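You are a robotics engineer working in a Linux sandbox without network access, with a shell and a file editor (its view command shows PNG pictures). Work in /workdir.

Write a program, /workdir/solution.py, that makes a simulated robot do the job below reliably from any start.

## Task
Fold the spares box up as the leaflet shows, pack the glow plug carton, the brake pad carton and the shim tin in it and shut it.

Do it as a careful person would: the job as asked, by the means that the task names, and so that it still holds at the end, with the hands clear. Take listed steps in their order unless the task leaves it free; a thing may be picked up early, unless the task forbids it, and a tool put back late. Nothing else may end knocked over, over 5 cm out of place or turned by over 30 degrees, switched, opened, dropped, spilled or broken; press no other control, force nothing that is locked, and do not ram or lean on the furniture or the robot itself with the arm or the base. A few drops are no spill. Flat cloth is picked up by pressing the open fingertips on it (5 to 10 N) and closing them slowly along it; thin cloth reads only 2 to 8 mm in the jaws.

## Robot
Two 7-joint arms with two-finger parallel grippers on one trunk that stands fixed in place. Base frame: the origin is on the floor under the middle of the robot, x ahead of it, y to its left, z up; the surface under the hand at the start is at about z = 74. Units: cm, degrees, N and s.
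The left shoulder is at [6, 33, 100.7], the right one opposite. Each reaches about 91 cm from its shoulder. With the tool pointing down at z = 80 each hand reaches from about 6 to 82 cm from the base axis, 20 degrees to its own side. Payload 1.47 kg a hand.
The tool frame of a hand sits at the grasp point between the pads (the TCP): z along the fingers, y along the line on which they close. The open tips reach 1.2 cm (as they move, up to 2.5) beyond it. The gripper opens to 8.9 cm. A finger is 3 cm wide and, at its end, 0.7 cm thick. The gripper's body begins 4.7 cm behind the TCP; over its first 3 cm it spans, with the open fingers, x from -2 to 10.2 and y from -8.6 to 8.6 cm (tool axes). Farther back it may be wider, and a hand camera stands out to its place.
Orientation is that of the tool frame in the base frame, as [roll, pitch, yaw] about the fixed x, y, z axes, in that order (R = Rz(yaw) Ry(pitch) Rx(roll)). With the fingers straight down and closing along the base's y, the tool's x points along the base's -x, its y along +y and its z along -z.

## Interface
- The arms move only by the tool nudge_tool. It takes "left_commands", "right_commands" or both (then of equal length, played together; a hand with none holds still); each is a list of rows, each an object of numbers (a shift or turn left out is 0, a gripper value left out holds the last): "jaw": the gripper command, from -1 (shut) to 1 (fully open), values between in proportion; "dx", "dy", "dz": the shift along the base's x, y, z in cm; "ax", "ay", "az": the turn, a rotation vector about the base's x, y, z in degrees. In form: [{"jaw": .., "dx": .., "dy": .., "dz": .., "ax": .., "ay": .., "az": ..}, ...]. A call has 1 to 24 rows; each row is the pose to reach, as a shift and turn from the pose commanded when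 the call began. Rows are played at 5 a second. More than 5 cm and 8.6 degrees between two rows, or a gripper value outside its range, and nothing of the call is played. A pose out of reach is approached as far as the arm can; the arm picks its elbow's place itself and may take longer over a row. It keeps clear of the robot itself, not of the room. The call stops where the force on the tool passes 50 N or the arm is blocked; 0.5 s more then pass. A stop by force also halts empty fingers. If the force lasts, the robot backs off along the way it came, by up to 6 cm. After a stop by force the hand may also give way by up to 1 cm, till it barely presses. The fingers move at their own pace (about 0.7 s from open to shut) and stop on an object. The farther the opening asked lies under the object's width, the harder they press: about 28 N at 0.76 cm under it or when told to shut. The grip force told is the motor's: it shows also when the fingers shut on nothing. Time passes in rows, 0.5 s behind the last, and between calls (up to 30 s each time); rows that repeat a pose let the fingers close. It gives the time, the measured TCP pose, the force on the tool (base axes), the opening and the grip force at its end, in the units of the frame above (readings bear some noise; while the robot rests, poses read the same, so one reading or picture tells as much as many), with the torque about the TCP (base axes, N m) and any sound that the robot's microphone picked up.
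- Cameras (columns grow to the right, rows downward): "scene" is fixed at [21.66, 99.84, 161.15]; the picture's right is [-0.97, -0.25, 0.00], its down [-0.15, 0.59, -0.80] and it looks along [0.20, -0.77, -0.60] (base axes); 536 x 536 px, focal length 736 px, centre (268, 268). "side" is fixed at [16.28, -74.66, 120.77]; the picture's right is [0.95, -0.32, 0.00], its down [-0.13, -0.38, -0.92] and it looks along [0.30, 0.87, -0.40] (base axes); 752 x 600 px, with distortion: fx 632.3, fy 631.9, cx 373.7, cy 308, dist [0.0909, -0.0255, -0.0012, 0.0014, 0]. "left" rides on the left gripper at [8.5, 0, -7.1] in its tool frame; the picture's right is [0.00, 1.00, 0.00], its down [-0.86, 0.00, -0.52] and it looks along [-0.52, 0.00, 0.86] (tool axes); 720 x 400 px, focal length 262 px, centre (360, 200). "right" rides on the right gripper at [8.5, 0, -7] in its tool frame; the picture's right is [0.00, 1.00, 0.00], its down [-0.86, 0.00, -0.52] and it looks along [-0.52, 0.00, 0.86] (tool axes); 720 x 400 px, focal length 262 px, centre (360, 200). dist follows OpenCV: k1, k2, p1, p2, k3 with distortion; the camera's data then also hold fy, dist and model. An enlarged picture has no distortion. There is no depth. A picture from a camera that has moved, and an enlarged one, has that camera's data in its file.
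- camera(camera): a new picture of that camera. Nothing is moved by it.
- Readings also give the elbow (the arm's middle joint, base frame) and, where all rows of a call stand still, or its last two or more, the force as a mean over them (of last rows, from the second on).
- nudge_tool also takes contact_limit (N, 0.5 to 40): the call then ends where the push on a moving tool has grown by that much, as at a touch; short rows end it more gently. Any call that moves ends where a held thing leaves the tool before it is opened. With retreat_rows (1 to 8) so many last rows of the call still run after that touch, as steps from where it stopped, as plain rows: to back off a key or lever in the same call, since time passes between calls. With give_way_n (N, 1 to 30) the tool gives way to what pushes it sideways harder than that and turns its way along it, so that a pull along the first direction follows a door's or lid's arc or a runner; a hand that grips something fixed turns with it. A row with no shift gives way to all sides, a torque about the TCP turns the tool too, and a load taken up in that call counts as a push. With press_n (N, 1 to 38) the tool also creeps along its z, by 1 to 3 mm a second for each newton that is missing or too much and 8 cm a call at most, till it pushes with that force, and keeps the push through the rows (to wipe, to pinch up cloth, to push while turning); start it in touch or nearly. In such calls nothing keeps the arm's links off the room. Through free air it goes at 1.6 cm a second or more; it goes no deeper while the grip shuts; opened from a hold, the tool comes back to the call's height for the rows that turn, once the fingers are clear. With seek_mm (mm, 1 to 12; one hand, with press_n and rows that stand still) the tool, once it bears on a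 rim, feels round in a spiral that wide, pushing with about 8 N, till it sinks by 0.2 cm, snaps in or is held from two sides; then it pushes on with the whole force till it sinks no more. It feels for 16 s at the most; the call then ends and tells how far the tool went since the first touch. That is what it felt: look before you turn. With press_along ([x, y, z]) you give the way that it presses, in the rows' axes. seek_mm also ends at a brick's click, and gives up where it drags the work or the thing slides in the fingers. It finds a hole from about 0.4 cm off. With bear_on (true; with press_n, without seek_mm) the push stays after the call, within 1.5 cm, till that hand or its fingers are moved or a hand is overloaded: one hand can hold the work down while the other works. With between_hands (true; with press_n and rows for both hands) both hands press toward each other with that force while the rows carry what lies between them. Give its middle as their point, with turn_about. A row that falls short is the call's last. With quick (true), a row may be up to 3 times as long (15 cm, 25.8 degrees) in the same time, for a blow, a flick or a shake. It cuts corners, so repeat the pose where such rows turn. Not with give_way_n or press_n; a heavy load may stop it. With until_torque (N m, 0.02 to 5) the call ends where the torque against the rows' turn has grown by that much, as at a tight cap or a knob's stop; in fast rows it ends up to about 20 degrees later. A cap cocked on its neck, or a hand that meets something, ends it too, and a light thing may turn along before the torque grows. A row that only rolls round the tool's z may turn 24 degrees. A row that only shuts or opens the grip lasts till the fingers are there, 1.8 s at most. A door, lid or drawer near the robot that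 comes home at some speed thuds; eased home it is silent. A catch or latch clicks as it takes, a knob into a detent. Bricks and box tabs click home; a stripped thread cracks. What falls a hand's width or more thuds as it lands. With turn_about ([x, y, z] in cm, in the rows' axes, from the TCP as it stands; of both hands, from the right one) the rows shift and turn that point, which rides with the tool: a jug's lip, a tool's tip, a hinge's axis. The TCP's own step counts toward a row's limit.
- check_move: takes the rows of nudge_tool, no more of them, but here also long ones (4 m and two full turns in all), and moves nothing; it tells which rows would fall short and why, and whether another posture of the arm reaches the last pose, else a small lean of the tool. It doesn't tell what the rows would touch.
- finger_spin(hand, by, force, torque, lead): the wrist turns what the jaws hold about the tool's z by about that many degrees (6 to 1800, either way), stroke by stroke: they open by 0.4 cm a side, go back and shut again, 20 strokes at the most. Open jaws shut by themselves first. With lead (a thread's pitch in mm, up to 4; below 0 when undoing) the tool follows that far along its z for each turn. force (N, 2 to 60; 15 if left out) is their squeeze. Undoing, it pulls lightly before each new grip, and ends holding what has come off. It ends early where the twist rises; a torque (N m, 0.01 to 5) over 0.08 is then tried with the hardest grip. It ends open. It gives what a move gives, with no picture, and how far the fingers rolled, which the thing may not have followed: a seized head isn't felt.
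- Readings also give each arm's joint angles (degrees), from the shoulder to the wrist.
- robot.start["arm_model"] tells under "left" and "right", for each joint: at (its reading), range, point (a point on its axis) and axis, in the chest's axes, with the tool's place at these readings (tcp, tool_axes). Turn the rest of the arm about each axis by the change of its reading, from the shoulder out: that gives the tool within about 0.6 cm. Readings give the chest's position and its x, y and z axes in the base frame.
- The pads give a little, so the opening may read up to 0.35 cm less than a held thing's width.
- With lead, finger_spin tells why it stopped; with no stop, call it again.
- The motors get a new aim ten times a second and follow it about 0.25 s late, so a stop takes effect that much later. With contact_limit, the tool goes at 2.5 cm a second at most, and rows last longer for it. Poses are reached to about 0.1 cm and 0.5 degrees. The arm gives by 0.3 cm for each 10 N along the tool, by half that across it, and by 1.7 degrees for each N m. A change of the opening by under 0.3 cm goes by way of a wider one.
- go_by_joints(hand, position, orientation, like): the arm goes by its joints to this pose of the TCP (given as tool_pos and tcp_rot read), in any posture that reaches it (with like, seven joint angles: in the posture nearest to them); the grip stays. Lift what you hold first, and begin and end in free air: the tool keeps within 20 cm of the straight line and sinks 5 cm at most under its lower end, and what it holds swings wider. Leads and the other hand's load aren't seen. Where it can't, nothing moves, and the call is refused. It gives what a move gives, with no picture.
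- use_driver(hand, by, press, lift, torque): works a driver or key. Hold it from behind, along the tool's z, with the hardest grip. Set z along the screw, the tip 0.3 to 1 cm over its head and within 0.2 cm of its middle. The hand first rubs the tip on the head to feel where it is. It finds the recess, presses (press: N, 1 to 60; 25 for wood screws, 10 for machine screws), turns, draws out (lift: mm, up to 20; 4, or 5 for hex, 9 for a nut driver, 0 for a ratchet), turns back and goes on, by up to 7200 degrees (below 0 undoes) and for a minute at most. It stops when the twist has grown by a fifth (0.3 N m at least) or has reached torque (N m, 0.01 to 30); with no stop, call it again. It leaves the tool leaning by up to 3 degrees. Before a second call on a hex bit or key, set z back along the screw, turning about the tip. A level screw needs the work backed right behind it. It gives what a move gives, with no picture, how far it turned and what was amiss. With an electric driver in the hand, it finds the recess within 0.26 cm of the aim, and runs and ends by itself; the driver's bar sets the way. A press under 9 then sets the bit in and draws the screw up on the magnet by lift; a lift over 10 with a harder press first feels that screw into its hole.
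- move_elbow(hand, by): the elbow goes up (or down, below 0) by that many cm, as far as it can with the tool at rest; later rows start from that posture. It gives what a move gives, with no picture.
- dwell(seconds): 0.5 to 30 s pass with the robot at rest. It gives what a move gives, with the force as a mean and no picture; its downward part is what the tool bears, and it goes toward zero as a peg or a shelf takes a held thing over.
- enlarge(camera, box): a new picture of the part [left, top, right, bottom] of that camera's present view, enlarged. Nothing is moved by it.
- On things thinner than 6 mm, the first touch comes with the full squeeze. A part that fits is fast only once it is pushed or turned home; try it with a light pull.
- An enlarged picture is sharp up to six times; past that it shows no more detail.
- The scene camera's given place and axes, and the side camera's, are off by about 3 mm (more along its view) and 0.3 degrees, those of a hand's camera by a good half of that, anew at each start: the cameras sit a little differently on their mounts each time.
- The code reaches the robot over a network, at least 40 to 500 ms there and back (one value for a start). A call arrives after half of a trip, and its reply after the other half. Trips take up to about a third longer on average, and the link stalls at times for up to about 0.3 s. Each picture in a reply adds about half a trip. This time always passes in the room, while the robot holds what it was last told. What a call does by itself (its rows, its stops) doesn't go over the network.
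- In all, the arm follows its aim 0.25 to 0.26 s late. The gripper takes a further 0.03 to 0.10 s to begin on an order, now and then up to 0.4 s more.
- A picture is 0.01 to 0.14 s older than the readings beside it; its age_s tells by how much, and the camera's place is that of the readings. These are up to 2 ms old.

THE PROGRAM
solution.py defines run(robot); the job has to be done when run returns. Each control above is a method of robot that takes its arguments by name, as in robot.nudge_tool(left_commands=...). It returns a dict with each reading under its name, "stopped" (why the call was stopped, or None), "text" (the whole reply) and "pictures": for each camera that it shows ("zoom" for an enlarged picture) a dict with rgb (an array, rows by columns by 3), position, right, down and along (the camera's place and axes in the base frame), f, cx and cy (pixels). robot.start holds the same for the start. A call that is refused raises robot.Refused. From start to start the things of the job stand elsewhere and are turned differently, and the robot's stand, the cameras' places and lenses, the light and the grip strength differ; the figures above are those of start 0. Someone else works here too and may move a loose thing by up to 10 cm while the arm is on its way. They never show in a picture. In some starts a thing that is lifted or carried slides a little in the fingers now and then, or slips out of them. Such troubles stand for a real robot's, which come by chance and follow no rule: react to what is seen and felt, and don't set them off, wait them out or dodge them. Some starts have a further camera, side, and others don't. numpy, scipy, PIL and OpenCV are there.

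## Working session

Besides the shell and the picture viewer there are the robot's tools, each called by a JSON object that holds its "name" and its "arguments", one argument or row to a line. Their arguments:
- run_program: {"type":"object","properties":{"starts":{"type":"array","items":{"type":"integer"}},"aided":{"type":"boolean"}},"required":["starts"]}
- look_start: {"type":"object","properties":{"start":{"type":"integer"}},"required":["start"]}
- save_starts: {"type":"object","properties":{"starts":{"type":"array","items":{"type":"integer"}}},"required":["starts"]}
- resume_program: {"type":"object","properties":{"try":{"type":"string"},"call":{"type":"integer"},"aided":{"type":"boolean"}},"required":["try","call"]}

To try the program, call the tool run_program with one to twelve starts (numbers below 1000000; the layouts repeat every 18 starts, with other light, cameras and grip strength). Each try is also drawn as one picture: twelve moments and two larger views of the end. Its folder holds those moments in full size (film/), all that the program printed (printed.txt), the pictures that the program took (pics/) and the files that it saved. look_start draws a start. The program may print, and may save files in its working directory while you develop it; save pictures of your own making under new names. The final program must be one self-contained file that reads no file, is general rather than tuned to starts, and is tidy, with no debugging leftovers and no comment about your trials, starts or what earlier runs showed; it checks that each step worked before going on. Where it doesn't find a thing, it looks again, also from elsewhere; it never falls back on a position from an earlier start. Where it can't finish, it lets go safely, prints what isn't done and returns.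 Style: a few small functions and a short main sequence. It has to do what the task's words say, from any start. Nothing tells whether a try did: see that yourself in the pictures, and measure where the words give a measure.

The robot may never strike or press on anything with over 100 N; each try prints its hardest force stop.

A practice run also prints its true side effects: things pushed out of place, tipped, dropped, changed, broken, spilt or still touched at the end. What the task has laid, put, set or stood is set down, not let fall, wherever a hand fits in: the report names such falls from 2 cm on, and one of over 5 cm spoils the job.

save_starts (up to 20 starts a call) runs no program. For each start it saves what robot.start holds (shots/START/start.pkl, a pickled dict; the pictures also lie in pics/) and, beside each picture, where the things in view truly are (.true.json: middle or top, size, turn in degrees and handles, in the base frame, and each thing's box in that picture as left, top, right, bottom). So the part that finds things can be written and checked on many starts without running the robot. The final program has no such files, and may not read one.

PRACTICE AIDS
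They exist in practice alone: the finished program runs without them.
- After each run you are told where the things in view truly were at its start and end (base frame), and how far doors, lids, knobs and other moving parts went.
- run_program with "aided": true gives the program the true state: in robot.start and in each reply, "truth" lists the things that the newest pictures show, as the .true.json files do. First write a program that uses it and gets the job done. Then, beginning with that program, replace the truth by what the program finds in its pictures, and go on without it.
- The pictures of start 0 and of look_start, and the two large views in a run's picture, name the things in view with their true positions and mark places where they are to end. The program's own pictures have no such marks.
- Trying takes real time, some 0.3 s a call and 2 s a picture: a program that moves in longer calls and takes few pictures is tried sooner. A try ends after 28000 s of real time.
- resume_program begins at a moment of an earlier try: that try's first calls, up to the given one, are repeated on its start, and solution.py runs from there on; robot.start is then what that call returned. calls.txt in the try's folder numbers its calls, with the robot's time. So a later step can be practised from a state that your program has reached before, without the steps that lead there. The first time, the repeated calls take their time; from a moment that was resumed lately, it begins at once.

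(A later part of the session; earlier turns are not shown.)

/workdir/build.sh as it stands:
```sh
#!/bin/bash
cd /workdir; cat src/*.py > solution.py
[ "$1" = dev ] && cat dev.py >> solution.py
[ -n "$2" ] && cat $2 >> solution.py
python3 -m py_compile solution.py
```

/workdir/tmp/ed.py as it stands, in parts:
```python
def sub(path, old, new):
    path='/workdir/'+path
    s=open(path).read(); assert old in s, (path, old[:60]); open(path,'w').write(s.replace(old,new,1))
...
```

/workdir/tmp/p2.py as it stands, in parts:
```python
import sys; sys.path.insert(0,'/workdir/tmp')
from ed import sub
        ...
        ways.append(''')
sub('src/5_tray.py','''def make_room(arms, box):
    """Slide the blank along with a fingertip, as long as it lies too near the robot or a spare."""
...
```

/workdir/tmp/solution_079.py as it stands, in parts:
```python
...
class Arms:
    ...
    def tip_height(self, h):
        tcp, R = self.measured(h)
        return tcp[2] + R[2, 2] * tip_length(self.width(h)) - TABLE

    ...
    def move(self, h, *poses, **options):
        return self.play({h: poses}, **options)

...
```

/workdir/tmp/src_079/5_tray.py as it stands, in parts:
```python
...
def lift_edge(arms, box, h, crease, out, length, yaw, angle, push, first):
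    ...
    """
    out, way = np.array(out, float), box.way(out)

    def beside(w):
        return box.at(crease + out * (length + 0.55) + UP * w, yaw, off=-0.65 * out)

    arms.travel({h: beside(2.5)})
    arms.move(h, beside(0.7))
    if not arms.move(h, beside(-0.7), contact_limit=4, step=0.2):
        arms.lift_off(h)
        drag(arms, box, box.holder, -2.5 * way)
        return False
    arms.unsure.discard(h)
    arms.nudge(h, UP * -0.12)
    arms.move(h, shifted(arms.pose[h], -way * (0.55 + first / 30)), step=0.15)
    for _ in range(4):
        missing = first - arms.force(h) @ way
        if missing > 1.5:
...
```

```bash
cd /workdir; python3 - <<'E'
import sys; sys.path.insert(0,'/workdir/tmp')
from ed import sub
sub('src/5_tray.py',"    if not arms.move(h, beside(-0.7), contact_limit=4, step=0.2):\n","    if not arms.move(h, beside(-0.7), contact_limit=4, step=0.2) or arms.tip_height(h) < -0.3:\n")
E
diff -r tmp/src_079 src; ./build.sh dev
```

```text
diff -r tmp/src_079/5_tray.py src/5_tray.py
109c109
<     if not arms.move(h, beside(-0.7), contact_limit=4, step=0.2):
---
>     if not arms.move(h, beside(-0.7), contact_limit=4, step=0.2) or arms.tip_height(h) < -0.3:
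```

{"name": "run_program", "arguments": {
  "starts": [500003,1115,1183,1205,1199],
  "aided": true
}}

```text
start 500003: the program ran to its end; ended at 643 s after 303 calls; force stops 0; side effects: none; picture: runs/081_start500003/film.png
truly, at the start (base frame, cm): spares box middle [53.9, -4.4, 74.1], turned -43.0 degrees; glow plug carton middle [39.6, 10.8, 74.9], turned 172.0 degrees; spares box inside top [54.0, -4.2, 74.3], turned -43.0 degrees; brake pad carton middle [45.8, 17.5, 74.9], turned 50.0 degrees; shim tin middle [79.5, -11.9, 74.9], turned 71.0 degrees; spares box left lid wing middle [60.0, 15.1, 74.1], turned to 0.0 degrees (shut 90.0, open 0.0); spares box left back ear middle [53.1, 9.1, 74.1], turned to 0.0 degrees (shut 90.0, open 0.0); spares box inner wall middle [44.2, -14.8, 74.1], turned to 0.0 degrees (shut 90.0, open 0.0); spares box wall top middle [45.8, -13.0, 74.1], turned to -0.0 degrees (shut 90.0, open 0.0); spares box front wall middle [47.5, -11.2, 74.1], turned to -0.0 degrees (shut 90.0, open 0.0); spares box left front ear middle [40.2, -4.6, 74.1], turned to -0.0 degrees (shut 90.0, open 0.0); spares box right front ear middle [54.6, -18.0, 74.1], turned to -0.0 degrees (shut 90.0, open 0.0); spares box left side middle [46.7, 2.3, 74.1], turned to 0.0 degrees (shut 90.0, open 0.0); spares box lid middle [66.3, 8.9, 74.1], turned to 0.0 degrees (shut 90.0, open 0.0); spares box right side middle [61.1, -11.1, 74.1], turned to 0.0 degrees (shut 90.0, open 0.0); spares box back wall middle [60.3, 2.5, 74.1], turned to -0.0 degrees (shut 90.0, open 0.0)
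truly, at the end (base frame, cm): spares box middle [46.1, -0.6, 74.1], turned -90.0 degrees; glow plug carton middle [44.5, -4.8, 75.2], turned 180.0 degrees; spares box inside top [46.3, -0.6, 74.3], turned -90.0 degrees; brake pad carton middle [44.7, 3.4, 75.2], turned 0.0 degrees; shim tin middle [49.5, 0.1, 75.2], turned 145.0 degrees; spares box right side middle [46.1, -8.3, 76.3], turned to 89.1 degrees (shut 90.0, open 0.0); spares box right lid wing middle [46.3, -7.9, 76.8], turned to 87.3 degrees (shut 90.0, open 0.0); spares box right front ear middle [39.2, -5.6, 76.3], turned to 89.5 degrees (shut 90.0, open 0.0); spares box left side middle [46.1, 7.1, 76.3], turned to 89.1 degrees (shut 90.0, open 0.0); spares box left lid wing middle [46.3, 6.7, 76.8], turned to 87.3 degrees (shut 90.0, open 0.0); spares box left front ear middle [39.2, 4.4, 76.3], turned to 89.5 degrees (shut 90.0, open 0.0)
truly, parts that move: spares box left lid wing turns from 90 (shut) to 0 (open) degrees: 0 at the start, 0 to 98.3 on the way, 87.3 at the end; spares box left back ear turns from 90 (shut) to 0 (open) degrees: 0 at the start, -23.3 to 163 on the way, 89.5 at the end; spares box inner wall turns from 90 (shut) to 0 (open) degrees: 0 at the start, 0 to 108.8 on the way, 91.4 at the end; spares box wall top turns from 90 (shut) to 0 (open) degrees: -0 at the start, -0 to 89.1 on the way, 89.1 at the end; spares box front wall turns from 90 (shut) to 0 (open) degrees: -0 at the start, -0.2 to 90.7 on the way, 89.4 at the end; spares box left front ear turns from 90 (shut) to 0 (open) degrees: -0 at the start, -23.3 to 161.6 on the way, 89.5 at the end; spares box right front ear turns from 90 (shut) to 0 (open) degrees: -0 at the start, -24.6 to 163.2 on the way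, 89.5 at the end; spares box left side turns from 90 (shut) to 0 (open) degrees: 0 at the start, 0 to 144.3 on the way, 89.1 at the end
The box is packed and shut.
END real 851s LS=88 LF=90 LB=91 RS=88 RF=90 RB=92 WT=89 IW=92 FW=89 BW=90 LID=90 LW=86 RW=86 FL=89

start 1115: the program ran to its end; ended at 623 s after 302 calls; force stops 0; side effects: none; picture: runs/081_start1115/film.png
truly, at the start (base frame, cm): spares box middle [53.9, -4.4, 74.1], turned -43.0 degrees; glow plug carton middle [39.6, 10.8, 74.9], turned 172.0 degrees; spares box inside top [54.0, -4.2, 74.3], turned -43.0 degrees; brake pad carton middle [45.8, 17.5, 74.9], turned 50.0 degrees; shim tin middle [79.5, -11.9, 74.9], turned 71.0 degrees; spares box inner wall middle [44.2, -14.8, 74.1], turned to 0.0 degrees (shut 90.0, open 0.0); spares box wall top middle [45.8, -13.0, 74.1], turned to -0.0 degrees (shut 90.0, open 0.0); spares box front wall middle [47.5, -11.2, 74.1], turned to -0.0 degrees (shut 90.0, open 0.0); spares box right front ear middle [54.6, -18.0, 74.1], turned to -0.0 degrees (shut 90.0, open 0.0); spares box left front ear middle [40.2, -4.6, 74.1], turned to -0.0 degrees (shut 90.0, open 0.0); spares box right side middle [61.1, -11.1, 74.1], turned to 0.0 degrees (shut 90.0, open 0.0); spares box left side middle [46.7, 2.3, 74.1], turned to 0.0 degrees (shut 90.0, open 0.0); spares box left back ear middle [53.1, 9.1, 74.1], turned to 0.0 degrees (shut 90.0, open 0.0); spares box left lid wing middle [60.0, 15.1, 74.1], turned to 0.0 degrees (shut 90.0, open 0.0); spares box back wall middle [60.3, 2.5, 74.1], turned to -0.0 degrees (shut 90.0, open 0.0); spares box right back ear middle [67.4, -4.3, 74.1], turned to 0.0 degrees (shut 90.0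, open 0.0)
truly, at the end (base frame, cm): spares box middle [46.0, -0.1, 74.1], turned -89.0 degrees; glow plug carton middle [44.4, -4.3, 75.2], turned -179.0 degrees; spares box inside top [46.2, -0.1, 74.3], turned -89.0 degrees; brake pad carton middle [44.4, 3.9, 75.2], turned 1.0 degrees; shim tin middle [49.5, 0.5, 75.2], turned 146.0 degrees; spares box left side middle [46.0, 7.6, 76.3], turned to 89.2 degrees (shut 90.0, open 0.0); spares box right side middle [46.1, -7.8, 76.3], turned to 89.2 degrees (shut 90.0, open 0.0); spares box left lid wing middle [46.2, 7.2, 76.8], turned to 87.3 degrees (shut 90.0, open 0.0); spares box right lid wing middle [46.4, -7.4, 76.8], turned to 87.3 degrees (shut 90.0, open 0.0); spares box right front ear middle [39.3, -5.1, 76.3], turned to 89.5 degrees (shut 90.0, open 0.0); spares box left front ear middle [39.1, 4.8, 76.3], turned to 89.5 degrees (shut 90.0, open 0.0)
truly, parts that move: spares box inner wall turns from 90 (shut) to 0 (open) degrees: 0 at the start, 0 to 109.1 on the way, 89.7 at the end; spares box wall top turns from 90 (shut) to 0 (open) degrees: -0 at the start, -0 to 92.7 on the way, 89.5 at the end; spares box front wall turns from 90 (shut) to 0 (open) degrees: -0 at the start, -0.1 to 90.7 on the way, 89.3 at the end; spares box right front ear turns from 90 (shut) to 0 (open) degrees: -0 at the start, -26.6 to 163.2 on the way, 89.5 at the end; spares box left front ear turns from 90 (shut) to 0 (open) degrees: -0 at the start, -22.7 to 162.2 on the way, 89.5 at the end; spares box right side turns from 90 (shut) to 0 (open) degrees: 0 at the start, 0 to 145.5 on the way, 89.2 at the end; spares box left side turns from 90 (shut) to 0 (open) degrees: 0 at the start, 0 to 144.1 on the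 way, 89.2 at the end; spares box left back ear turns from 90 (shut) to 0 (open) degrees: 0 at the start, -22.7 to 162.1 on the way, 90 at the end
The box is packed and shut.
END real 789s LS=88 LF=90 LB=90 RS=90 RF=90 RB=90 WT=89 IW=90 FW=90 BW=89 LID=91 LW=87 RW=87 FL=89

start 1183: the program ran to its end; ended at 649 s after 297 calls; force stops 0; side effects: none; picture: runs/081_start1183/film.png
truly, at the start (base frame, cm): spares box middle [45.2, -3.0, 74.1], turned -60.0 degrees; glow plug carton middle [41.8, 18.2, 74.9], turned -18.0 degrees; spares box inside top [45.3, -2.9, 74.3], turned -60.0 degrees; brake pad carton middle [56.2, 20.7, 74.9], turned 12.0 degrees; shim tin middle [44.5, -24.3, 74.9], turned 170.0 degrees; spares box right front ear middle [41.8, -16.3, 74.1], turned to -0.0 degrees (shut 90.0, open 0.0); spares box right side middle [50.1, -11.5, 74.1], turned to 0.0 degrees (shut 90.0, open 0.0); spares box front wall middle [37.1, -7.7, 74.1], turned to -0.0 degrees (shut 90.0, open 0.0); spares box wall top middle [34.9, -8.9, 74.1], turned to -0.0 degrees (shut 90.0, open 0.0); spares box inner wall middle [32.8, -10.1, 74.1], turned to 0.0 degrees (shut 90.0, open 0.0); spares box right back ear middle [58.1, -6.9, 74.1], turned to 0.0 degrees (shut 90.0, open 0.0); spares box left back ear middle [48.4, 10.1, 74.1], turned to 0.0 degrees (shut 90.0, open 0.0); spares box back wall middle [53.3, 1.6, 74.1], turned to -0.0 degrees (shut 90.0, open 0.0); spares box left side middle [40.3, 5.5, 74.1], turned to 0.0 degrees (shut 90.0, open 0.0); spares box left front ear middle [32.1, 0.7, 74.1], turned to -0.0 degrees (shut 90.0, open 0.0); spares box left lid wing middle [56.8, 13.8, 74.1], turned to 0.0 degrees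 (shut 90.0, open 0.0)
truly, at the end (base frame, cm): spares box middle [45.8, -0.4, 74.1], turned -91.0 degrees; glow plug carton middle [43.8, -4.5, 75.2], turned -1.0 degrees; spares box inside top [45.9, -0.4, 74.3], turned -91.0 degrees; brake pad carton middle [43.8, 3.5, 75.2], turned -1.0 degrees; shim tin middle [48.8, -0.3, 75.2], turned -177.0 degrees; sealed bearing middle [61.5, -42.0, 74.4], turned -90.0 degrees; sealed bearing middle [61.5, -48.0, 74.4], turned -90.0 degrees; spares box right side middle [45.7, -8.1, 76.3], turned to 89.1 degrees (shut 90.0, open 0.0); spares box left side middle [45.9, 7.2, 76.3], turned to 89.1 degrees (shut 90.0, open 0.0); spares box right lid wing middle [46.0, -7.7, 76.8], turned to 87.3 degrees (shut 90.0, open 0.0); spares box left lid wing middle [46.2, 6.8, 76.8], turned to 87.3 degrees (shut 90.0, open 0.0); sealed bearing middle [67.5, -42.0, 74.4], turned -90.0 degrees; sealed bearing middle [67.5, -48.0, 74.4], turned -90.0 degrees; spares box right front ear middle [38.9, -5.3, 76.3], turned to 89.5 degrees (shut 90.0, open 0.0); spares box left front ear middle [39.0, 4.6, 76.3], turned to 89.5 degrees (shut 90.0, open 0.0)
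truly, parts that move: spares box right front ear turns from 90 (shut) to 0 (open) degrees: -0 at the start, -27.9 to 161.3 on the way, 89.5 at the end; spares box right side turns from 90 (shut) to 0 (open) degrees: 0 at the start, 0 to 146.5 on the way, 89.1 at the end; spares box front wall turns from 90 (shut) to 0 (open) degrees: -0 at the start, -0.2 to 90.7 on the way, 89.3 at the end; spares box wall top turns from 90 (shut) to 0 (open) degrees: -0 at the start, -0 to 90.3 on the way, 89.3 at the end; spares box inner wall turns from 90 (shut) to 0 (open) degrees: 0 at the start, 0 to 109.7 on the way, 90.8 at the end; spares box right back ear turns from 90 (shut) to 0 (open) degrees: 0 at the start, -27.9 to 164.8 on the way, 89.4 at the end; spares box left back ear turns from 90 (shut) to 0 (open) degrees: 0 at the start, -25.4 to 162.4 on the way, 89.6 at the end; spares box back wall turns from 90 (shut) to 0 (open) degrees: -0 at the start, -0.7 to 90.6 on the way, 88.8 at the end
The box is packed and shut.
END real 844s LS=88 LF=90 LB=91 RS=88 RF=91 RB=90 WT=89 IW=91 FW=90 BW=89 LID=91 LW=86 RW=86 FL=89

start 1205: the program ran to its end; ended at 615 s after 304 calls; force stops 0; side effects: none; picture: runs/081_start1205/film.png
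truly, at the start (base frame, cm): spares box middle [53.9, -4.4, 74.1], turned -43.0 degrees; glow plug carton middle [39.6, 10.8, 74.9], turned 172.0 degrees; spares box inside top [54.0, -4.2, 74.3], turned -43.0 degrees; brake pad carton middle [45.8, 17.5, 74.9], turned 50.0 degrees; shim tin middle [79.5, -11.9, 74.9], turned 71.0 degrees; spares box wall top middle [45.8, -13.0, 74.1], turned to -0.0 degrees (shut 90.0, open 0.0); spares box inner wall middle [44.2, -14.8, 74.1], turned to 0.0 degrees (shut 90.0, open 0.0); spares box front wall middle [47.5, -11.2, 74.1], turned to -0.0 degrees (shut 90.0, open 0.0); spares box left front ear middle [40.2, -4.6, 74.1], turned to -0.0 degrees (shut 90.0, open 0.0); spares box left back ear middle [53.1, 9.1, 74.1], turned to 0.0 degrees (shut 90.0, open 0.0); spares box right front ear middle [54.6, -18.0, 74.1], turned to -0.0 degrees (shut 90.0, open 0.0); spares box left side middle [46.7, 2.3, 74.1], turned to 0.0 degrees (shut 90.0, open 0.0); spares box left lid wing middle [60.0, 15.1, 74.1], turned to 0.0 degrees (shut 90.0, open 0.0); spares box right side middle [61.1, -11.1, 74.1], turned to 0.0 degrees (shut 90.0, open 0.0); spares box back wall middle [60.3, 2.5, 74.1], turned to -0.0 degrees (shut 90.0, open 0.0); spares box right back ear middle [67.4, -4.3, 74.1], turned to 0.0 degrees (shut 90.0, open 0.0)
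truly, at the end (base frame, cm): spares box middle [46.0, -0.2, 74.1], turned -87.0 degrees; glow plug carton middle [44.1, -4.3, 75.2], turned -178.0 degrees; spares box inside top [46.1, -0.2, 74.3], turned -87.0 degrees; brake pad carton middle [44.4, 3.8, 75.2], turned 2.0 degrees; shim tin middle [49.5, 0.5, 75.2], turned 148.0 degrees; spares box right side middle [46.3, -7.9, 76.3], turned to 89.1 degrees (shut 90.0, open 0.0); spares box right lid wing middle [46.6, -7.5, 76.8], turned to 87.3 degrees (shut 90.0, open 0.0); spares box left side middle [45.6, 7.4, 76.3], turned to 89.1 degrees (shut 90.0, open 0.0); spares box left lid wing middle [45.9, 7.0, 76.8], turned to 87.3 degrees (shut 90.0, open 0.0); spares box right front ear middle [39.4, -5.5, 76.3], turned to 89.5 degrees (shut 90.0, open 0.0); spares box left front ear middle [38.9, 4.4, 76.3], turned to 89.5 degrees (shut 90.0, open 0.0)
truly, parts that move: spares box wall top turns from 90 (shut) to 0 (open) degrees: -0 at the start, -0 to 89.4 on the way, 89.4 at the end; spares box inner wall turns from 90 (shut) to 0 (open) degrees: 0 at the start, 0 to 110 on the way, 90.8 at the end; spares box front wall turns from 90 (shut) to 0 (open) degrees: -0 at the start, -0.2 to 90.7 on the way, 89.3 at the end; spares box left front ear turns from 90 (shut) to 0 (open) degrees: -0 at the start, -25.4 to 163.4 on the way, 89.5 at the end; spares box left back ear turns from 90 (shut) to 0 (open) degrees: 0 at the start, -25.3 to 161.3 on the way, 89.5 at the end; spares box right front ear turns from 90 (shut) to 0 (open) degrees: -0 at the start, -27.6 to 163.6 on the way, 89.5 at the end; spares box left side turns from 90 (shut) to 0 (open) degrees: 0 at the start, 0 to 145 on the way, 89.1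 at the end; spares box left lid wing turns from 90 (shut) to 0 (open) degrees: 0 at the start, -0.1 to 97.9 on the way, 87.3 at the end
The box is packed and shut.
END real 809s LS=89 LF=90 LB=90 RS=89 RF=90 RB=91 WT=89 IW=91 FW=91 BW=89 LID=91 LW=86 RW=86 FL=88

start 1199: the program ran to its end; ended at 664 s after 315 calls; force stops 0; side effects: none; picture: runs/081_start1199/film.png
truly, at the start (base frame, cm): spares box middle [35.7, 14.0, 74.1], turned -96.0 degrees; glow plug carton middle [31.9, 30.1, 74.9], turned 97.0 degrees; spares box inside top [35.9, 13.9, 74.3], turned -96.0 degrees; brake pad carton middle [56.6, 28.6, 74.9], turned 116.0 degrees; shim tin middle [41.3, -12.0, 74.9], turned -27.0 degrees; spares box right lid wing middle [53.0, 3.2, 74.1], turned to 0.0 degrees (shut 90.0, open 0.0); spares box right back ear middle [43.9, 3.2, 74.1], turned to 0.0 degrees (shut 90.0, open 0.0); spares box lid middle [53.7, 12.0, 74.1], turned to -0.0 degrees (shut 90.0, open 0.0); spares box back wall middle [45.0, 13.0, 74.1], turned to -0.0 degrees (shut 90.0, open 0.0); spares box lid flap middle [62.0, 11.2, 74.1], turned to 0.0 degrees (shut 90.0, open 0.0); spares box right side middle [34.6, 4.2, 74.1], turned to 0.0 degrees (shut 90.0, open 0.0); spares box left lid wing middle [54.9, 20.8, 74.1], turned to 0.0 degrees (shut 90.0, open 0.0); spares box left back ear middle [45.9, 22.7, 74.1], turned to 0.0 degrees (shut 90.0, open 0.0); spares box right front ear middle [25.2, 5.2, 74.1], turned to -0.0 degrees (shut 90.0, open 0.0); sealed bearing middle [56.5, -32.0, 74.4], turned -90.0 degrees; box leaflet middle [86.6, 3.4, 87.3], turned -87.0 degrees
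truly, at the end (base frame, cm): spares box middle [46.0, 2.9, 74.1], turned -91.0 degrees; glow plug carton middle [44.1, -1.2, 75.2], turned -1.0 degrees; spares box inside top [46.2, 2.9, 74.3], turned -91.0 degrees; brake pad carton middle [44.7, 6.9, 75.2], turned 179.0 degrees; shim tin middle [49.4, 3.2, 75.2], turned -13.0 degrees; sealed bearing middle [56.5, -38.0, 74.4], turned -90.0 degrees; sealed bearing middle [56.5, -32.0, 74.4], turned -90.0 degrees; sealed bearing middle [62.5, -38.0, 74.4], turned -90.0 degrees; sealed bearing middle [62.5, -32.0, 74.4], turned -90.0 degrees; spares box left side middle [46.1, 10.6, 76.3], turned to 89.2 degrees (shut 90.0, open 0.0); spares box left lid wing middle [46.4, 10.1, 76.8], turned to 87.3 degrees (shut 90.0, open 0.0); spares box left front ear middle [39.2, 7.9, 76.3], turned to 89.5 degrees (shut 90.0, open 0.0); spares box wall top middle [39.2, 3.0, 78.5], turned to 89.5 degrees (shut 90.0, open 0.0); geared output shaft middle [71.0, -37.5, 77.3], turned -90.0 degrees; input shaft middle [71.0, -30.5, 78.3], turned -90.0 degrees; spares box left back ear middle [52.9, 8.0, 76.3], turned to 89.5 degrees (shut 90.0, open 0.0)
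truly, parts that move: spares box right lid wing turns from 90 (shut) to 0 (open) degrees: 0 at the start, 0 to 97.7 on the way, 87.3 at the end; spares box right back ear turns from 90 (shut) to 0 (open) degrees: 0 at the start, -27.9 to 162.2 on the way, 90.2 at the end; spares box lid turns from 90 (shut) to 0 (open) degrees: -0 at the start, -0.2 to 91.1 on the way, 91.1 at the end; spares box back wall turns from 90 (shut) to 0 (open) degrees: -0 at the start, -0.8 to 90.6 on the way, 89.2 at the end; spares box lid flap turns from 90 (shut) to 0 (open) degrees: 0 at the start, 0 to 102.8 on the way, 88.1 at the end; spares box right side turns from 90 (shut) to 0 (open) degrees: 0 at the start, 0 to 146.3 on the way, 89.2 at the end; spares box left lid wing turns from 90 (shut) to 0 (open) degrees: 0 at the start, -0.1 to 95.3 on the way, 87.3 at the end; spares box left back ear turns from 90 (shut) to 0 (open) degrees: 0 at the start, -27.9 to 163 on the way, 89.5 at the end
The box is packed and shut.
END real 868s RS=89 RF=90 RB=91 LS=89 LF=90 LB=89 WT=90 IW=91 FW=91 BW=90 LID=91 RW=86 LW=86 FL=89
```

```bash
cd /workdir; for d in runs/081_*; do echo "## $d"; grep -E "lift_edge.*STOP|== drag" $d/log.txt | cut -c1-50; done; grep -E " lift_edge " runs/081_start1183/log.txt | cut -c1-90 | head -34; ./build.sh; cp solution.py tmp/solution_082.py; diff tmp/solution_079.py solution.py; tail -8 solution.py
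```

```text
## runs/081_start1115
21 lift_edge l(1.9,13.2,-0.0)   STOP:row 6 (left h
49 lift_edge r(2.1,-13.0,-0.0)   STOP:row 6 (right
105 lift_edge l(-17.4,-0.1,-0.5)   STOP:row 7 (lef
== drag ['right'] call 106 t=217.0
125 lift_edge l(-17.4,0.0,-0.0)   STOP:row 7 (left
## runs/081_start1183
21 lift_edge l(2.0,13.2,-0.1)   STOP:row 5 (left h
49 lift_edge r(1.8,-13.2,-0.0)   STOP:row 6 (right
63 lift_edge r(1.9,-13.2,-0.0)   STOP:row 6 (right
120 lift_edge l(-17.6,-0.1,-0.1)   STOP:row 6 (lef
## runs/081_start1199
== drag ['left'] call 10 t=30.9
== drag ['left'] call 18 t=47.0
37 lift_edge r(1.9,-13.2,-0.1)   STOP:row 6 (right
65 lift_edge l(2.0,13.1,-0.0)   STOP:row 5 (left h
120 lift_edge r(-17.4,0.0,-0.5)   STOP:row 7 (righ
== drag ['left'] call 121 t=252.2
140 lift_edge r(-17.4,-0.0,-0.1)   STOP:row 7 (rig
## runs/081_start1205
21 lift_edge l(2.0,13.3,-0.1)   STOP:row 6 (left h
49 lift_edge r(1.9,-13.2,-0.1)   STOP:row 6 (right
105 lift_edge l(-17.3,-0.1,-0.6)   STOP:row 7 (lef
== drag ['right'] call 106 t=216.7
125 lift_edge l(-17.5,0.1,-0.1)   STOP:row 5 (left
## runs/081_start500003
21 lift_edge l(2.0,13.2,-0.1)   STOP:row 6 (left h
49 lift_edge r(1.8,-13.2,-0.1)   STOP:row 6 (right
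106 lift_edge l(-17.5,-0.0,-0.6)   STOP:row 7 (lef
== drag ['right'] call 107 t=226.7
126 lift_edge l(-17.4,-0.1,-0.1)   STOP:row 6 (lef
19 lift_edge l(1.8,13.3,2.7)w0.03    lj(-91,-14)
20 lift_edge l(2.0,13.2,0.7)    lj(-95,-19)
21 lift_edge l(2.0,13.2,-0.1)   STOP:row 5 (left hand): the force on the tool changed by a
22 lift_edge l(2.0,13.1,-0.1)F(-0,1,2)    lj(-96,-20)
23 lift_edge l(2.1,12.6,-0.1)F(-3,13,11)    lj(-96,-22)
24 lift_edge l(2.1,12.6,-0.1)F(-4,18,16)    lj(-96,-22)
25 lift_edge l(2.2,11.3,2.8)F(-0,14,8) LS=43   lj(-92,-20)
26 lift_edge l(2.2,13.6,3.5) LS=17 box(45.4, -3.0, 30.0, 0)   lj(-87,-13)
47 lift_edge r(2.1,-13.1,2.4)w0.00   
48 lift_edge r(2.0,-13.2,0.8)   
49 lift_edge r(1.8,-13.2,-0.0)   STOP:row 6 (right hand): the force on the tool changed by
50 lift_edge r(1.8,-13.2,-0.0)   
51 lift_edge r(1.9,-12.2,0.2)F(-2,-2,5)   
52 lift_edge r(2.0,-11.6,0.2)F(-0,-1,3)   
53 lift_edge r(2.0,-11.1,0.2)F(-0,-2,4)   
54 lift_edge r(2.1,-10.5,0.2)F(-1,-4,7)   
55 lift_edge r(2.0,-9.8,0.2)F(0,-3,4)   
56 lift_edge r(1.9,-8.3,3.1)   
57 lift_edge r(1.9,-11.1,3.9)   
61 lift_edge r(2.3,-13.2,2.6)w0.00   
62 lift_edge r(2.0,-13.1,0.7)   
63 lift_edge r(1.9,-13.2,-0.0)   STOP:row 6 (right hand): the force on the tool changed by
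64 lift_edge r(1.9,-13.2,-0.0)F(0,0,2)   
65 lift_edge r(1.9,-12.5,-0.1)F(-0,-4,2)   
66 lift_edge r(1.9,-12.4,-0.1)F(1,-11,3)   
67 lift_edge r(1.9,-12.4,-0.1)F(-0,-14,4)   
68 lift_edge r(1.9,-12.3,-0.1)F(1,-15,1)   
69 lift_edge r(1.9,-12.3,-0.1)F(1,-17,1)   
70 lift_edge r(1.9,-10.8,3.1)F(-3,-12,6) RS=48 box(45.4, -3.3, 29.0, 0)  
71 lift_edge r(2.0,-13.4,3.6) RS=20  
118 lift_edge l(-17.1,-0.0,2.4)w0.03   
119 lift_edge l(-17.5,-0.0,0.6)   
120 lift_edge l(-17.6,-0.1,-0.1)   STOP:row 6 (left hand): the force on the tool changed b
121 lift_edge l(-17.6,-0.1,-0.1)   
709c709
<     if not arms.move(h, beside(-0.7), contact_limit=4, step=0.2):
---
>     if not arms.move(h, beside(-0.7), contact_limit=4, step=0.2) or arms.tip_height(h) < -0.3:


def run(robot):
    arms = Arms(robot)
    box = Box(arms)
    undone = list(itertools.dropwhile(lambda step: attempt(arms, box, *step[1:]), STEPS))
    attempt(arms, box, stand_back, None)
    print("Not done: " + ", ".join(name for name, _, _ in undone) if undone else "The box is packed and shut.")
```

{"name": "run_program", "arguments": {
  "starts": [1206,1207,1208,1209,1210,1211,1218,1219,1220,1221,1222,1223]
}}

```text
start 1206: the program ran to its end; ended at 596 s after 277 calls; force stops 0; side effects: none; picture: runs/082_start1206/film.png
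truly, at the start (base frame, cm): spares box middle [42.0, -3.0, 74.1], turned -86.0 degrees; glow plug carton middle [30.9, 18.3, 74.9], turned -6.0 degrees; spares box inside top [42.2, -3.0, 74.3], turned -86.0 degrees; brake pad carton middle [39.6, 17.0, 74.9], turned -138.0 degrees; shim tin middle [38.9, -19.8, 74.9], turned -121.0 degrees; spares box right side middle [42.7, -12.8, 74.1], turned to 0.0 degrees (shut 90.0, open 0.0); spares box right back ear middle [52.0, -12.1, 74.1], turned to 0.0 degrees (shut 90.0, open 0.0); spares box right front ear middle [33.2, -13.4, 74.1], turned to -0.0 degrees (shut 90.0, open 0.0); spares box left side middle [41.4, 6.8, 74.1], turned to 0.0 degrees (shut 90.0, open 0.0); spares box back wall middle [51.3, -2.4, 74.1], turned to -0.0 degrees (shut 90.0, open 0.0); spares box left back ear middle [50.6, 7.4, 74.1], turned to 0.0 degrees (shut 90.0, open 0.0); spares box front wall middle [32.7, -3.7, 74.1], turned to -0.0 degrees (shut 90.0, open 0.0); spares box left front ear middle [31.9, 6.1, 74.1], turned to -0.0 degrees (shut 90.0, open 0.0); spares box wall top middle [30.3, -3.8, 74.1], turned to -0.0 degrees (shut 90.0, open 0.0); spares box right lid wing middle [61.0, -10.5, 74.1], turned to 0.0 degrees (shut 90.0, open 0.0); spares box inner wall middle [27.8, -4.0, 74.1], turned to 0.0 degrees (shut 90.0, open 0.0)
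truly, at the end (base frame, cm): spares box middle [45.8, -0.1, 74.1], turned -86.0 degrees; glow plug carton middle [44.2, -4.1, 75.2], turned 4.0 degrees; spares box inside top [46.0, -0.1, 74.3], turned -86.0 degrees; brake pad carton middle [43.9, 3.6, 75.2], turned -176.0 degrees; shim tin middle [48.9, 0.4, 75.2], turned -102.0 degrees; sealed bearing middle [56.5, -42.0, 74.4], turned -90.0 degrees; sealed bearing middle [56.5, -48.0, 74.4], turned -90.0 degrees; sealed bearing middle [62.5, -42.0, 74.4], turned -90.0 degrees; spares box right side middle [46.4, -7.8, 76.3], turned to 89.1 degrees (shut 90.0, open 0.0); spares box left side middle [45.3, 7.5, 76.3], turned to 89.1 degrees (shut 90.0, open 0.0); spares box right lid wing middle [46.6, -7.4, 76.8], turned to 87.3 degrees (shut 90.0, open 0.0); spares box left lid wing middle [45.6, 7.2, 76.8], turned to 87.3 degrees (shut 90.0, open 0.0); spares box right front ear middle [39.4, -5.6, 76.3], turned to 89.5 degrees (shut 90.0, open 0.0); spares box left front ear middle [38.7, 4.4, 76.3], turned to 89.5 degrees (shut 90.0, open 0.0)
truly, parts that move: spares box right side turns from 90 (shut) to 0 (open) degrees: 0 at the start, 0 to 144.3 on the way, 89.1 at the end; spares box right back ear turns from 90 (shut) to 0 (open) degrees: 0 at the start, -23.2 to 164.4 on the way, 90.2 at the end; spares box right front ear turns from 90 (shut) to 0 (open) degrees: -0 at the start, -23.2 to 162.3 on the way, 89.5 at the end; spares box left side turns from 90 (shut) to 0 (open) degrees: 0 at the start, 0 to 145.2 on the way, 89.1 at the end; spares box back wall turns from 90 (shut) to 0 (open) degrees: -0 at the start, -0.8 to 90.6 on the way, 89.8 at the end; spares box left back ear turns from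 90 (shut) to 0 (open) degrees: 0 at the start, -25.7 to 163.3 on the way, 89.5 at the end; spares box front wall turns from 90 (shut) to 0 (open) degrees: -0 at the start, -0.2 to 90.7 on the way, 89.4 at the end; spares box left front ear turns from 90 (shut) to 0 (open) degrees: -0 at the start, -25.8 to 161.4 on the way, 89.5 at the end
The box is packed and shut.

start 1207: the program ran to its end; ended at 619 s after 299 calls; force stops 0; side effects: none; picture: runs/082_start1207/film.png
truly, at the start (base frame, cm): spares box middle [35.6, 21.8, 74.1], turned -121.0 degrees; glow plug carton middle [38.7, -4.2, 74.9], turned -165.0 degrees; spares box inside top [35.7, 21.7, 74.3], turned -121.0 degrees; brake pad carton middle [53.1, 30.3, 74.9], turned -140.0 degrees; shim tin middle [38.2, -12.9, 74.9], turned 45.0 degrees; spares box right lid wing middle [46.7, 4.7, 74.1], turned to 0.0 degrees (shut 90.0, open 0.0); spares box left side middle [40.7, 30.2, 74.1], turned to 0.0 degrees (shut 90.0, open 0.0); spares box right back ear middle [38.4, 8.6, 74.1], turned to 0.0 degrees (shut 90.0, open 0.0); spares box left back ear middle [48.6, 25.3, 74.1], turned to 0.0 degrees (shut 90.0, open 0.0); spares box left front ear middle [32.6, 35.2, 74.1], turned to -0.0 degrees (shut 90.0, open 0.0); spares box lid flap middle [58.1, 8.0, 74.1], turned to 0.0 degrees (shut 90.0, open 0.0); spares box lid middle [51.0, 12.4, 74.1], turned to 0.0 degrees (shut 90.0, open 0.0); spares box back wall middle [43.5, 17.0, 74.1], turned to -0.0 degrees (shut 90.0, open 0.0); spares box left lid wing middle [55.9, 19.7, 74.1], turned to 0.0 degrees (shut 90.0, open 0.0); sealed bearing middle [51.5, -32.0, 74.4], turned -90.0 degrees; spares box right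 side middle [30.4, 13.5, 74.1], turned to 0.0 degrees (shut 90.0, open 0.0)
truly, at the end (base frame, cm): spares box middle [45.9, 3.1, 74.1], turned -91.0 degrees; glow plug carton middle [44.3, -0.7, 75.2], turned 179.0 degrees; spares box inside top [46.1, 3.1, 74.3], turned -91.0 degrees; brake pad carton middle [44.8, 7.3, 75.2], turned 179.0 degrees; shim tin middle [49.3, 2.3, 75.2], turned 59.0 degrees; sealed bearing middle [51.5, -38.0, 74.4], turned -90.0 degrees; sealed bearing middle [51.5, -32.0, 74.4], turned -90.0 degrees; sealed bearing middle [57.5, -32.0, 74.4], turned -90.0 degrees; spares box left side middle [46.1, 10.8, 76.3], turned to 89.2 degrees (shut 90.0, open 0.0); spares box left lid wing middle [46.3, 10.4, 76.8], turned to 87.3 degrees (shut 90.0, open 0.0); spares box left front ear middle [39.2, 8.2, 76.3], turned to 89.5 degrees (shut 90.0, open 0.0); spares box wall top middle [39.1, 3.3, 78.5], turned to 89.7 degrees (shut 90.0, open 0.0); spares box left back ear middle [52.9, 8.2, 76.3], turned to 89.5 degrees (shut 90.0, open 0.0); spares box lid flap middle [39.8, 3.3, 76.7], turned to 89.2 degrees (shut 90.0, open 0.0); spares box front wall middle [38.8, 3.3, 76.3], turned to 89.3 degrees (shut 90.0, open 0.0)
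truly, parts that move: spares box right lid wing turns from 90 (shut) to 0 (open) degrees: 0 at the start, -0.1 to 87.3 on the way, 87.3 at the end; spares box left side turns from 90 (shut) to 0 (open) degrees: 0 at the start, 0 to 145.2 on the way, 89.2 at the end; spares box right back ear turns from 90 (shut) to 0 (open) degrees: 0 at the start, -25.4 to 162 on the way, 89.5 at the end; spares box left back ear turns from 90 (shut) to 0 (open) degrees: 0 at the start, -25.8 to 161.7 on the way, 89.5 at the end; spares box left front ear turns from 90 (shut) to 0 (open) degrees: -0 at the start, -25.8 to 162.3 on the way, 89.5 at the end; spares box lid flap turns from 90 (shut) to 0 (open) degrees: 0 at the start, 0 to 101.5 on the way, 89.2 at the end; spares box lid turns from 90 (shut) to 0 (open) degrees: 0 at the start, -0.2 to 90.4 on the way, 90.4 at the end; spares box back wall turns from 90 (shut) to 0 (open) degrees: -0 at the start, -0.7 to 90.6 on the way, 89.8 at the end
Mishap: a place is out of reach
The box is packed and shut.

start 1208: the program ran to its end; ended at 656 s after 280 calls; force stops 0; side effects: none; picture: runs/082_start1208/film.png
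truly, at the start (base frame, cm): spares box middle [43.9, -8.0, 74.1], turned -110.0 degrees; glow plug carton middle [38.7, 12.2, 74.9], turned -17.0 degrees; spares box inside top [44.1, -8.0, 74.3], turned -110.0 degrees; brake pad carton middle [49.2, 12.3, 74.9], turned 144.0 degrees; shim tin middle [43.5, -26.2, 74.9], turned 8.0 degrees; spares box right lid wing middle [58.3, -22.4, 74.1], turned to 0.0 degrees (shut 90.0, open 0.0); spares box right back ear middle [49.4, -20.3, 74.1], turned to 0.0 degrees (shut 90.0, open 0.0); spares box lid middle [61.0, -14.0, 74.1], turned to 0.0 degrees (shut 90.0, open 0.0); spares box back wall middle [52.7, -11.1, 74.1], turned to -0.0 degrees (shut 90.0, open 0.0); spares box right side middle [40.6, -17.2, 74.1], turned to 0.0 degrees (shut 90.0, open 0.0); spares box lid flap middle [68.9, -16.8, 74.1], turned to 0.0 degrees (shut 90.0, open 0.0); spares box left front ear middle [38.2, 4.5, 74.1], turned to -0.0 degrees (shut 90.0, open 0.0); sealed bearing middle [56.5, -47.0, 74.4], turned -90.0 degrees; spares box left side middle [47.2, 1.3, 74.1], turned to 0.0 degrees (shut 90.0, open 0.0); spares box left lid wing middle [64.2, -5.8, 74.1], turned to 0.0 degrees (shut 90.0, open 0.0); sealed bearing middle [62.5, -47.0, 74.4], turned -90.0 degrees
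truly, at the end (base frame, cm): spares box middle [45.9, -0.5, 74.1], turned -94.0 degrees; glow plug carton middle [43.7, -4.4, 75.2], turned -4.0 degrees; spares box inside top [46.0, -0.5, 74.3], turned -94.0 degrees; brake pad carton middle [44.6, 3.7, 75.2], turned 176.0 degrees; shim tin middle [49.1, -0.2, 75.2], turned 18.0 degrees; sealed bearing middle [56.5, -47.0, 74.4], turned -90.0 degrees; sealed bearing middle [56.5, -53.0, 74.4], turned -90.0 degrees; sealed bearing middle [62.5, -47.0, 74.4], turned -90.0 degrees; sealed bearing middle [62.5, -53.0, 74.4], turned -90.0 degrees; spares box right side middle [45.4, -8.1, 76.3], turned to 89.1 degrees (shut 90.0, open 0.0); spares box right lid wing middle [45.7, -7.7, 76.8], turned to 87.3 degrees (shut 90.0, open 0.0); spares box left side middle [46.4, 7.2, 76.3], turned to 89.1 degrees (shut 90.0, open 0.0); spares box left lid wing middle [46.6, 6.8, 76.8], turned to 87.3 degrees (shut 90.0, open 0.0); spares box right front ear middle [38.7, -5.0, 76.3], turned to 89.5 degrees (shut 90.0, open 0.0); spares box left front ear middle [39.4, 4.9, 76.3], turned to 89.5 degrees (shut 90.0, open 0.0); input shaft middle [71.0, -45.5, 78.3], turned -90.0 degrees
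truly, parts that move: spares box right lid wing turns from 90 (shut) to 0 (open) degrees: 0 at the start, 0 to 92.7 on the way, 87.3 at the end; spares box right back ear turns from 90 (shut) to 0 (open) degrees: 0 at the start, -26 to 161.9 on the way, 89.9 at the end; spares box lid turns from 90 (shut) to 0 (open) degrees: 0 at the start, -0.2 to 91 on the way, 91 at the end; spares box back wall turns from 90 (shut) to 0 (open) degrees: -0 at the start, -0.9 to 90.6 on the way, 89.3 at the end; spares box right side turns from 90 (shut) to 0 (open) degrees: 0 at the start, 0 to 145.3 on the way, 89.1 at the end; spares box lid flap turns from 90 (shut) to 0 (open) degrees: 0 at the start, 0 to 103.7 on the way, 87.9 at the end; spares box left front ear turns from 90 (shut) to 0 (open) degrees: -0 at the start, -22.6 to 161.7 on the way, 89.5 at the end; spares box left side turns from 90 (shut) to 0 (open) degrees: 0 at the start, 0 to 144 on the way, 89.1 at the end
The box is packed and shut.

start 1209: the program ran to its end; ended at 576 s after 281 calls; force stops 0; side effects: none; picture: runs/082_start1209/film.png
truly, at the start (base frame, cm): spares box middle [45.0, -7.3, 74.1], turned -82.0 degrees; glow plug carton middle [36.4, 11.9, 74.9], turned 73.0 degrees; spares box inside top [45.2, -7.2, 74.3], turned -82.0 degrees; brake pad carton middle [54.0, 11.3, 74.9], turned -55.0 degrees; shim tin middle [41.3, -29.1, 74.9], turned 78.0 degrees; spares box left back ear middle [52.9, 3.7, 74.1], turned to 0.0 degrees (shut 90.0, open 0.0); spares box left side middle [43.7, 2.5, 74.1], turned to 0.0 degrees (shut 90.0, open 0.0); spares box right side middle [46.3, -17.0, 74.1], turned to 0.0 degrees (shut 90.0, open 0.0); spares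 box right back ear middle [55.5, -15.7, 74.1], turned to 0.0 degrees (shut 90.0, open 0.0); spares box left lid wing middle [62.0, 3.9, 74.1], turned to 0.0 degrees (shut 90.0, open 0.0); spares box left front ear middle [34.2, 1.2, 74.1], turned to -0.0 degrees (shut 90.0, open 0.0); spares box right front ear middle [36.8, -18.2, 74.1], turned to -0.0 degrees (shut 90.0, open 0.0); spares box right lid wing middle [64.4, -13.5, 74.1], turned to 0.0 degrees (shut 90.0, open 0.0); sealed bearing middle [56.5, -52.0, 74.4], turned -90.0 degrees; spares box back wall middle [54.2, -6.0, 74.1], turned to -0.0 degrees (shut 90.0, open 0.0); sealed bearing middle [62.5, -52.0, 74.4], turned -90.0 degrees
truly, at the end (base frame, cm): spares box middle [45.9, 0.2, 74.1], turned -89.0 degrees; glow plug carton middle [44.1, -3.8, 75.2], turned 1.0 degrees; spares box inside top [46.1, 0.2, 74.3], turned -89.0 degrees; brake pad carton middle [44.3, 4.1, 75.2], turned 1.0 degrees; shim tin middle [48.9, 0.6, 75.2], turned 94.0 degrees; sealed bearing middle [56.5, -52.0, 74.4], turned -90.0 degrees; sealed bearing middle [56.5, -58.0, 74.4], turned -90.0 degrees; sealed bearing middle [62.5, -52.0, 74.4], turned -90.0 degrees; sealed bearing middle [62.5, -58.0, 74.4], turned -90.0 degrees; spares box left side middle [45.7, 7.9, 76.3], turned to 89.1 degrees (shut 90.0, open 0.0); spares box left lid wing middle [46.0, 7.5, 76.8], turned to 87.3 degrees (shut 90.0, open 0.0); spares box right side middle [46.1, -7.5, 76.3], turned to 89.1 degrees (shut 90.0, open 0.0); spares box right lid wing middle [46.3, -7.0, 76.8], turned to 87.3 degrees (shut 90.0, open 0.0); spares box right front ear middle [39.2, -4.9, 76.3], turned to 89.5 degrees (shut 90.0, open 0.0); spares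 box left front ear middle [39.0, 5.0, 76.3], turned to 89.5 degrees (shut 90.0, open 0.0); input shaft middle [71.0, -50.5, 78.3], turned -90.0 degrees
truly, parts that move: spares box left back ear turns from 90 (shut) to 0 (open) degrees: 0 at the start, -27.9 to 164.6 on the way, 89.5 at the end; spares box left side turns from 90 (shut) to 0 (open) degrees: 0 at the start, 0 to 146.3 on the way, 89.1 at the end; spares box right side turns from 90 (shut) to 0 (open) degrees: 0 at the start, 0 to 142.1 on the way, 89.1 at the end; spares box right back ear turns from 90 (shut) to 0 (open) degrees: 0 at the start, -17.2 to 163.4 on the way, 89.5 at the end; spares box left lid wing turns from 90 (shut) to 0 (open) degrees: 0 at the start, 0 to 95 on the way, 87.3 at the end; spares box left front ear turns from 90 (shut) to 0 (open) degrees: -0 at the start, -27.9 to 161.8 on the way, 89.5 at the end; spares box right front ear turns from 90 (shut) to 0 (open) degrees: -0 at the start, -17.2 to 163.4 on the way, 89.5 at the end; spares box right lid wing turns from 90 (shut) to 0 (open) degrees: 0 at the start, 0 to 97.1 on the way, 87.3 at the end
The box is packed and shut.

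start 1210: the program ran to its end; ended at 600 s after 280 calls; force stops 0; side effects: none; picture: runs/082_start1210/film.png
truly, at the start (base frame, cm): spares box middle [49.6, 3.0, 74.1], turned -72.0 degrees; glow plug carton middle [32.8, 17.9, 74.9], turned 17.0 degrees; spares box inside top [49.7, 3.1, 74.3], turned -72.0 degrees; brake pad carton middle [44.6, 21.0, 74.9], turned 66.0 degrees; shim tin middle [38.3, -28.7, 74.9], turned -175.0 degrees; spares box right front ear middle [43.5, -9.2, 74.1], turned to -0.0 degrees (shut 90.0, open 0.0); spares box right side middle [52.5, -6.3, 74.1], turned to 0.0 degrees (shut 90.0, open 0.0); spares box front wall middle [40.7, 0.2, 74.1], turned to -0.0 degrees (shut 90.0, open 0.0); spares box wall top middle [38.3, -0.6, 74.1], turned to -0.0 degrees (shut 90.0, open 0.0); spares box inner wall middle [36.0, -1.3, 74.1], turned to 0.0 degrees (shut 90.0, open 0.0); spares box left side middle [46.6, 12.4, 74.1], turned to 0.0 degrees (shut 90.0, open 0.0); spares box left front ear middle [37.5, 9.5, 74.1], turned to -0.0 degrees (shut 90.0, open 0.0); spares box right back ear middle [61.4, -3.5, 74.1], turned to 0.0 degrees (shut 90.0, open 0.0); spares box left back ear middle [55.4, 15.2, 74.1], turned to 0.0 degrees (shut 90.0, open 0.0); spares box back wall middle [58.5, 5.9, 74.1], turned to -0.0 degrees (shut 90.0, open 0.0); spares box left lid wing middle [64.4, 17.0, 74.1], turned to 0.0 degrees (shut 90.0, open 0.0)
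truly, at the end (base frame, cm): spares box middle [46.0, 3.1, 74.1], turned -87.0 degrees; glow plug carton middle [44.6, -0.9, 75.2], turned 3.0 degrees; spares box inside top [46.2, 3.1, 74.3], turned -87.0 degrees; brake pad carton middle [44.3, 6.9, 75.2], turned 3.0 degrees; shim tin middle [49.2, 3.6, 75.2], turned -157.0 degrees; sealed bearing middle [56.5, -42.0, 74.4], turned -90.0 degrees; sealed bearing middle [56.5, -48.0, 74.4], turned -90.0 degrees; sealed bearing middle [62.5, -42.0, 74.4], turned -90.0 degrees; sealed bearing middle [62.5, -48.0, 74.4], turned -90.0 degrees; spares box left side middle [45.5, 10.8, 76.3], turned to 89.1 degrees (shut 90.0, open 0.0); spares box left lid wing middle [45.8, 10.4, 76.8], turned to 87.3 degrees (shut 90.0, open 0.0); spares box left front ear middle [38.9, 7.7, 76.3], turned to 89.5 degrees (shut 90.0, open 0.0); input shaft middle [71.0, -40.5, 78.3], turned -90.0 degrees; spares box left back ear middle [52.5, 8.7, 76.3], turned to 89.5 degrees (shut 90.0, open 0.0); spares box wall top middle [39.1, 2.7, 78.5], turned to 89.3 degrees (shut 90.0, open 0.0); geared output shaft middle [71.0, -47.5, 77.3], turned -90.0 degrees
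truly, parts that move: spares box right front ear turns from 90 (shut) to 0 (open) degrees: -0 at the start, -27.9 to 164.5 on the way, 89.5 at the end; spares box right side turns from 90 (shut) to 0 (open) degrees: 0 at the start, 0 to 146.3 on the way, 89.1 at the end; spares box front wall turns from 90 (shut) to 0 (open) degrees: -0 at the start, -0.3 to 90.7 on the way, 89.4 at the end; spares box wall top turns from 90 (shut) to 0 (open) degrees: -0 at the start, -0 to 89.3 on the way, 89.3 at the end; spares box inner wall turns from 90 (shut) to 0 (open) degrees: 0 at the start, 0 to 110 on the way, 91.3 at the end; spares box left side turns from 90 (shut) to 0 (open) degrees: 0 at the start, 0 to 145.3 on the way, 89.1 at the end; spares box left front ear turns from 90 (shut) to 0 (open) degrees: -0 at the start, -26 to 165.1 on the way, 89.5 at the end; spares box right back ear turns from 90 (shut) to 0 (open) degrees: 0 at the start, -27.9 to 160.7 on the way, 89.5 at the end
The box is packed and shut.

start 1211: the program ran to its end; ended at 567 s after 286 calls; force stops 0; side effects: none; picture: runs/082_start1211/film.png
truly, at the start (base frame, cm): spares box middle [36.6, -3.5, 74.1], turned -88.0 degrees; glow plug carton middle [25.4, 14.5, 74.9], turned -111.0 degrees; spares box inside top [36.8, -3.5, 74.3], turned -88.0 degrees; brake pad carton middle [39.3, 14.4, 74.9], turned 124.0 degrees; shim tin middle [32.3, -27.6, 74.9], turned -106.0 degrees; spares box right back ear middle [46.2, -12.9, 74.1], turned to 0.0 degrees (shut 90.0, open 0.0); spares box right lid wing middle [55.3, -11.6, 74.1], turned to 0.0 degrees (shut 90.0, open 0.0); spares box right side middle [37.0, -13.3, 74.1], turned to 0.0 degrees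 (shut 90.0, open 0.0); spares box back wall middle [45.9, -3.1, 74.1], turned to -0.0 degrees (shut 90.0, open 0.0); spares box lid middle [54.7, -2.8, 74.1], turned to 0.0 degrees (shut 90.0, open 0.0); spares box left back ear middle [45.5, 6.7, 74.1], turned to 0.0 degrees (shut 90.0, open 0.0); spares box lid flap middle [63.1, -2.5, 74.1], turned to 0.0 degrees (shut 90.0, open 0.0); spares box left side middle [36.3, 6.3, 74.1], turned to 0.0 degrees (shut 90.0, open 0.0); spares box right front ear middle [27.4, -13.6, 74.1], turned to -0.0 degrees (shut 90.0, open 0.0); spares box left lid wing middle [54.7, 6.0, 74.1], turned to 0.0 degrees (shut 90.0, open 0.0); sealed bearing middle [51.5, -47.0, 74.4], turned -90.0 degrees
truly, at the end (base frame, cm): spares box middle [45.9, 0.5, 74.1], turned -88.0 degrees; glow plug carton middle [44.3, -3.4, 75.2], turned -177.0 degrees; spares box inside top [46.0, 0.5, 74.3], turned -88.0 degrees; brake pad carton middle [44.1, 4.4, 75.2], turned -178.0 degrees; shim tin middle [49.1, 0.9, 75.2], turned -89.0 degrees; sealed bearing middle [51.5, -47.0, 74.4], turned -90.0 degrees; sealed bearing middle [51.5, -53.0, 74.4], turned -90.0 degrees; sealed bearing middle [57.5, -47.0, 74.4], turned -90.0 degrees; sealed bearing middle [57.5, -53.0, 74.4], turned -90.0 degrees; input shaft middle [66.0, -45.5, 78.3], turned -90.0 degrees; geared output shaft middle [66.0, -52.5, 77.3], turned -90.0 degrees; spares box left side middle [45.5, 8.2, 76.3], turned to 89.1 degrees (shut 90.0, open 0.0); spares box left lid wing middle [45.8, 7.8, 76.8], turned to 87.3 degrees (shut 90.0, open 0.0); spares box right side middle [46.2, -7.1, 76.3], turned to 89.1 degrees (shut 90.0, open 0.0); spares box right lid wing middle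 [46.4, -6.7, 76.8], turned to 87.3 degrees (shut 90.0, open 0.0); spares box left front ear middle [38.8, 5.2, 76.3], turned to 89.5 degrees (shut 90.0, open 0.0)
truly, parts that move: spares box right back ear turns from 90 (shut) to 0 (open) degrees: 0 at the start, -26.8 to 162.2 on the way, 89.5 at the end; spares box right lid wing turns from 90 (shut) to 0 (open) degrees: 0 at the start, 0 to 99.3 on the way, 87.3 at the end; spares box right side turns from 90 (shut) to 0 (open) degrees: 0 at the start, 0 to 145.6 on the way, 89.1 at the end; spares box back wall turns from 90 (shut) to 0 (open) degrees: -0 at the start, -0.9 to 90.6 on the way, 89.8 at the end; spares box lid turns from 90 (shut) to 0 (open) degrees: 0 at the start, -0.2 to 90.4 on the way, 90.4 at the end; spares box left back ear turns from 90 (shut) to 0 (open) degrees: 0 at the start, -25.9 to 165.8 on the way, 89.5 at the end; spares box lid flap turns from 90 (shut) to 0 (open) degrees: 0 at the start, 0 to 104.6 on the way, 88.2 at the end; spares box left side turns from 90 (shut) to 0 (open) degrees: 0 at the start, 0 to 145.3 on the way, 89.1 at the end
The box is packed and shut.

start 1218: the program ran to its end; ended at 632 s after 299 calls; force stops 0; side effects: none; picture: runs/082_start1218/film.png
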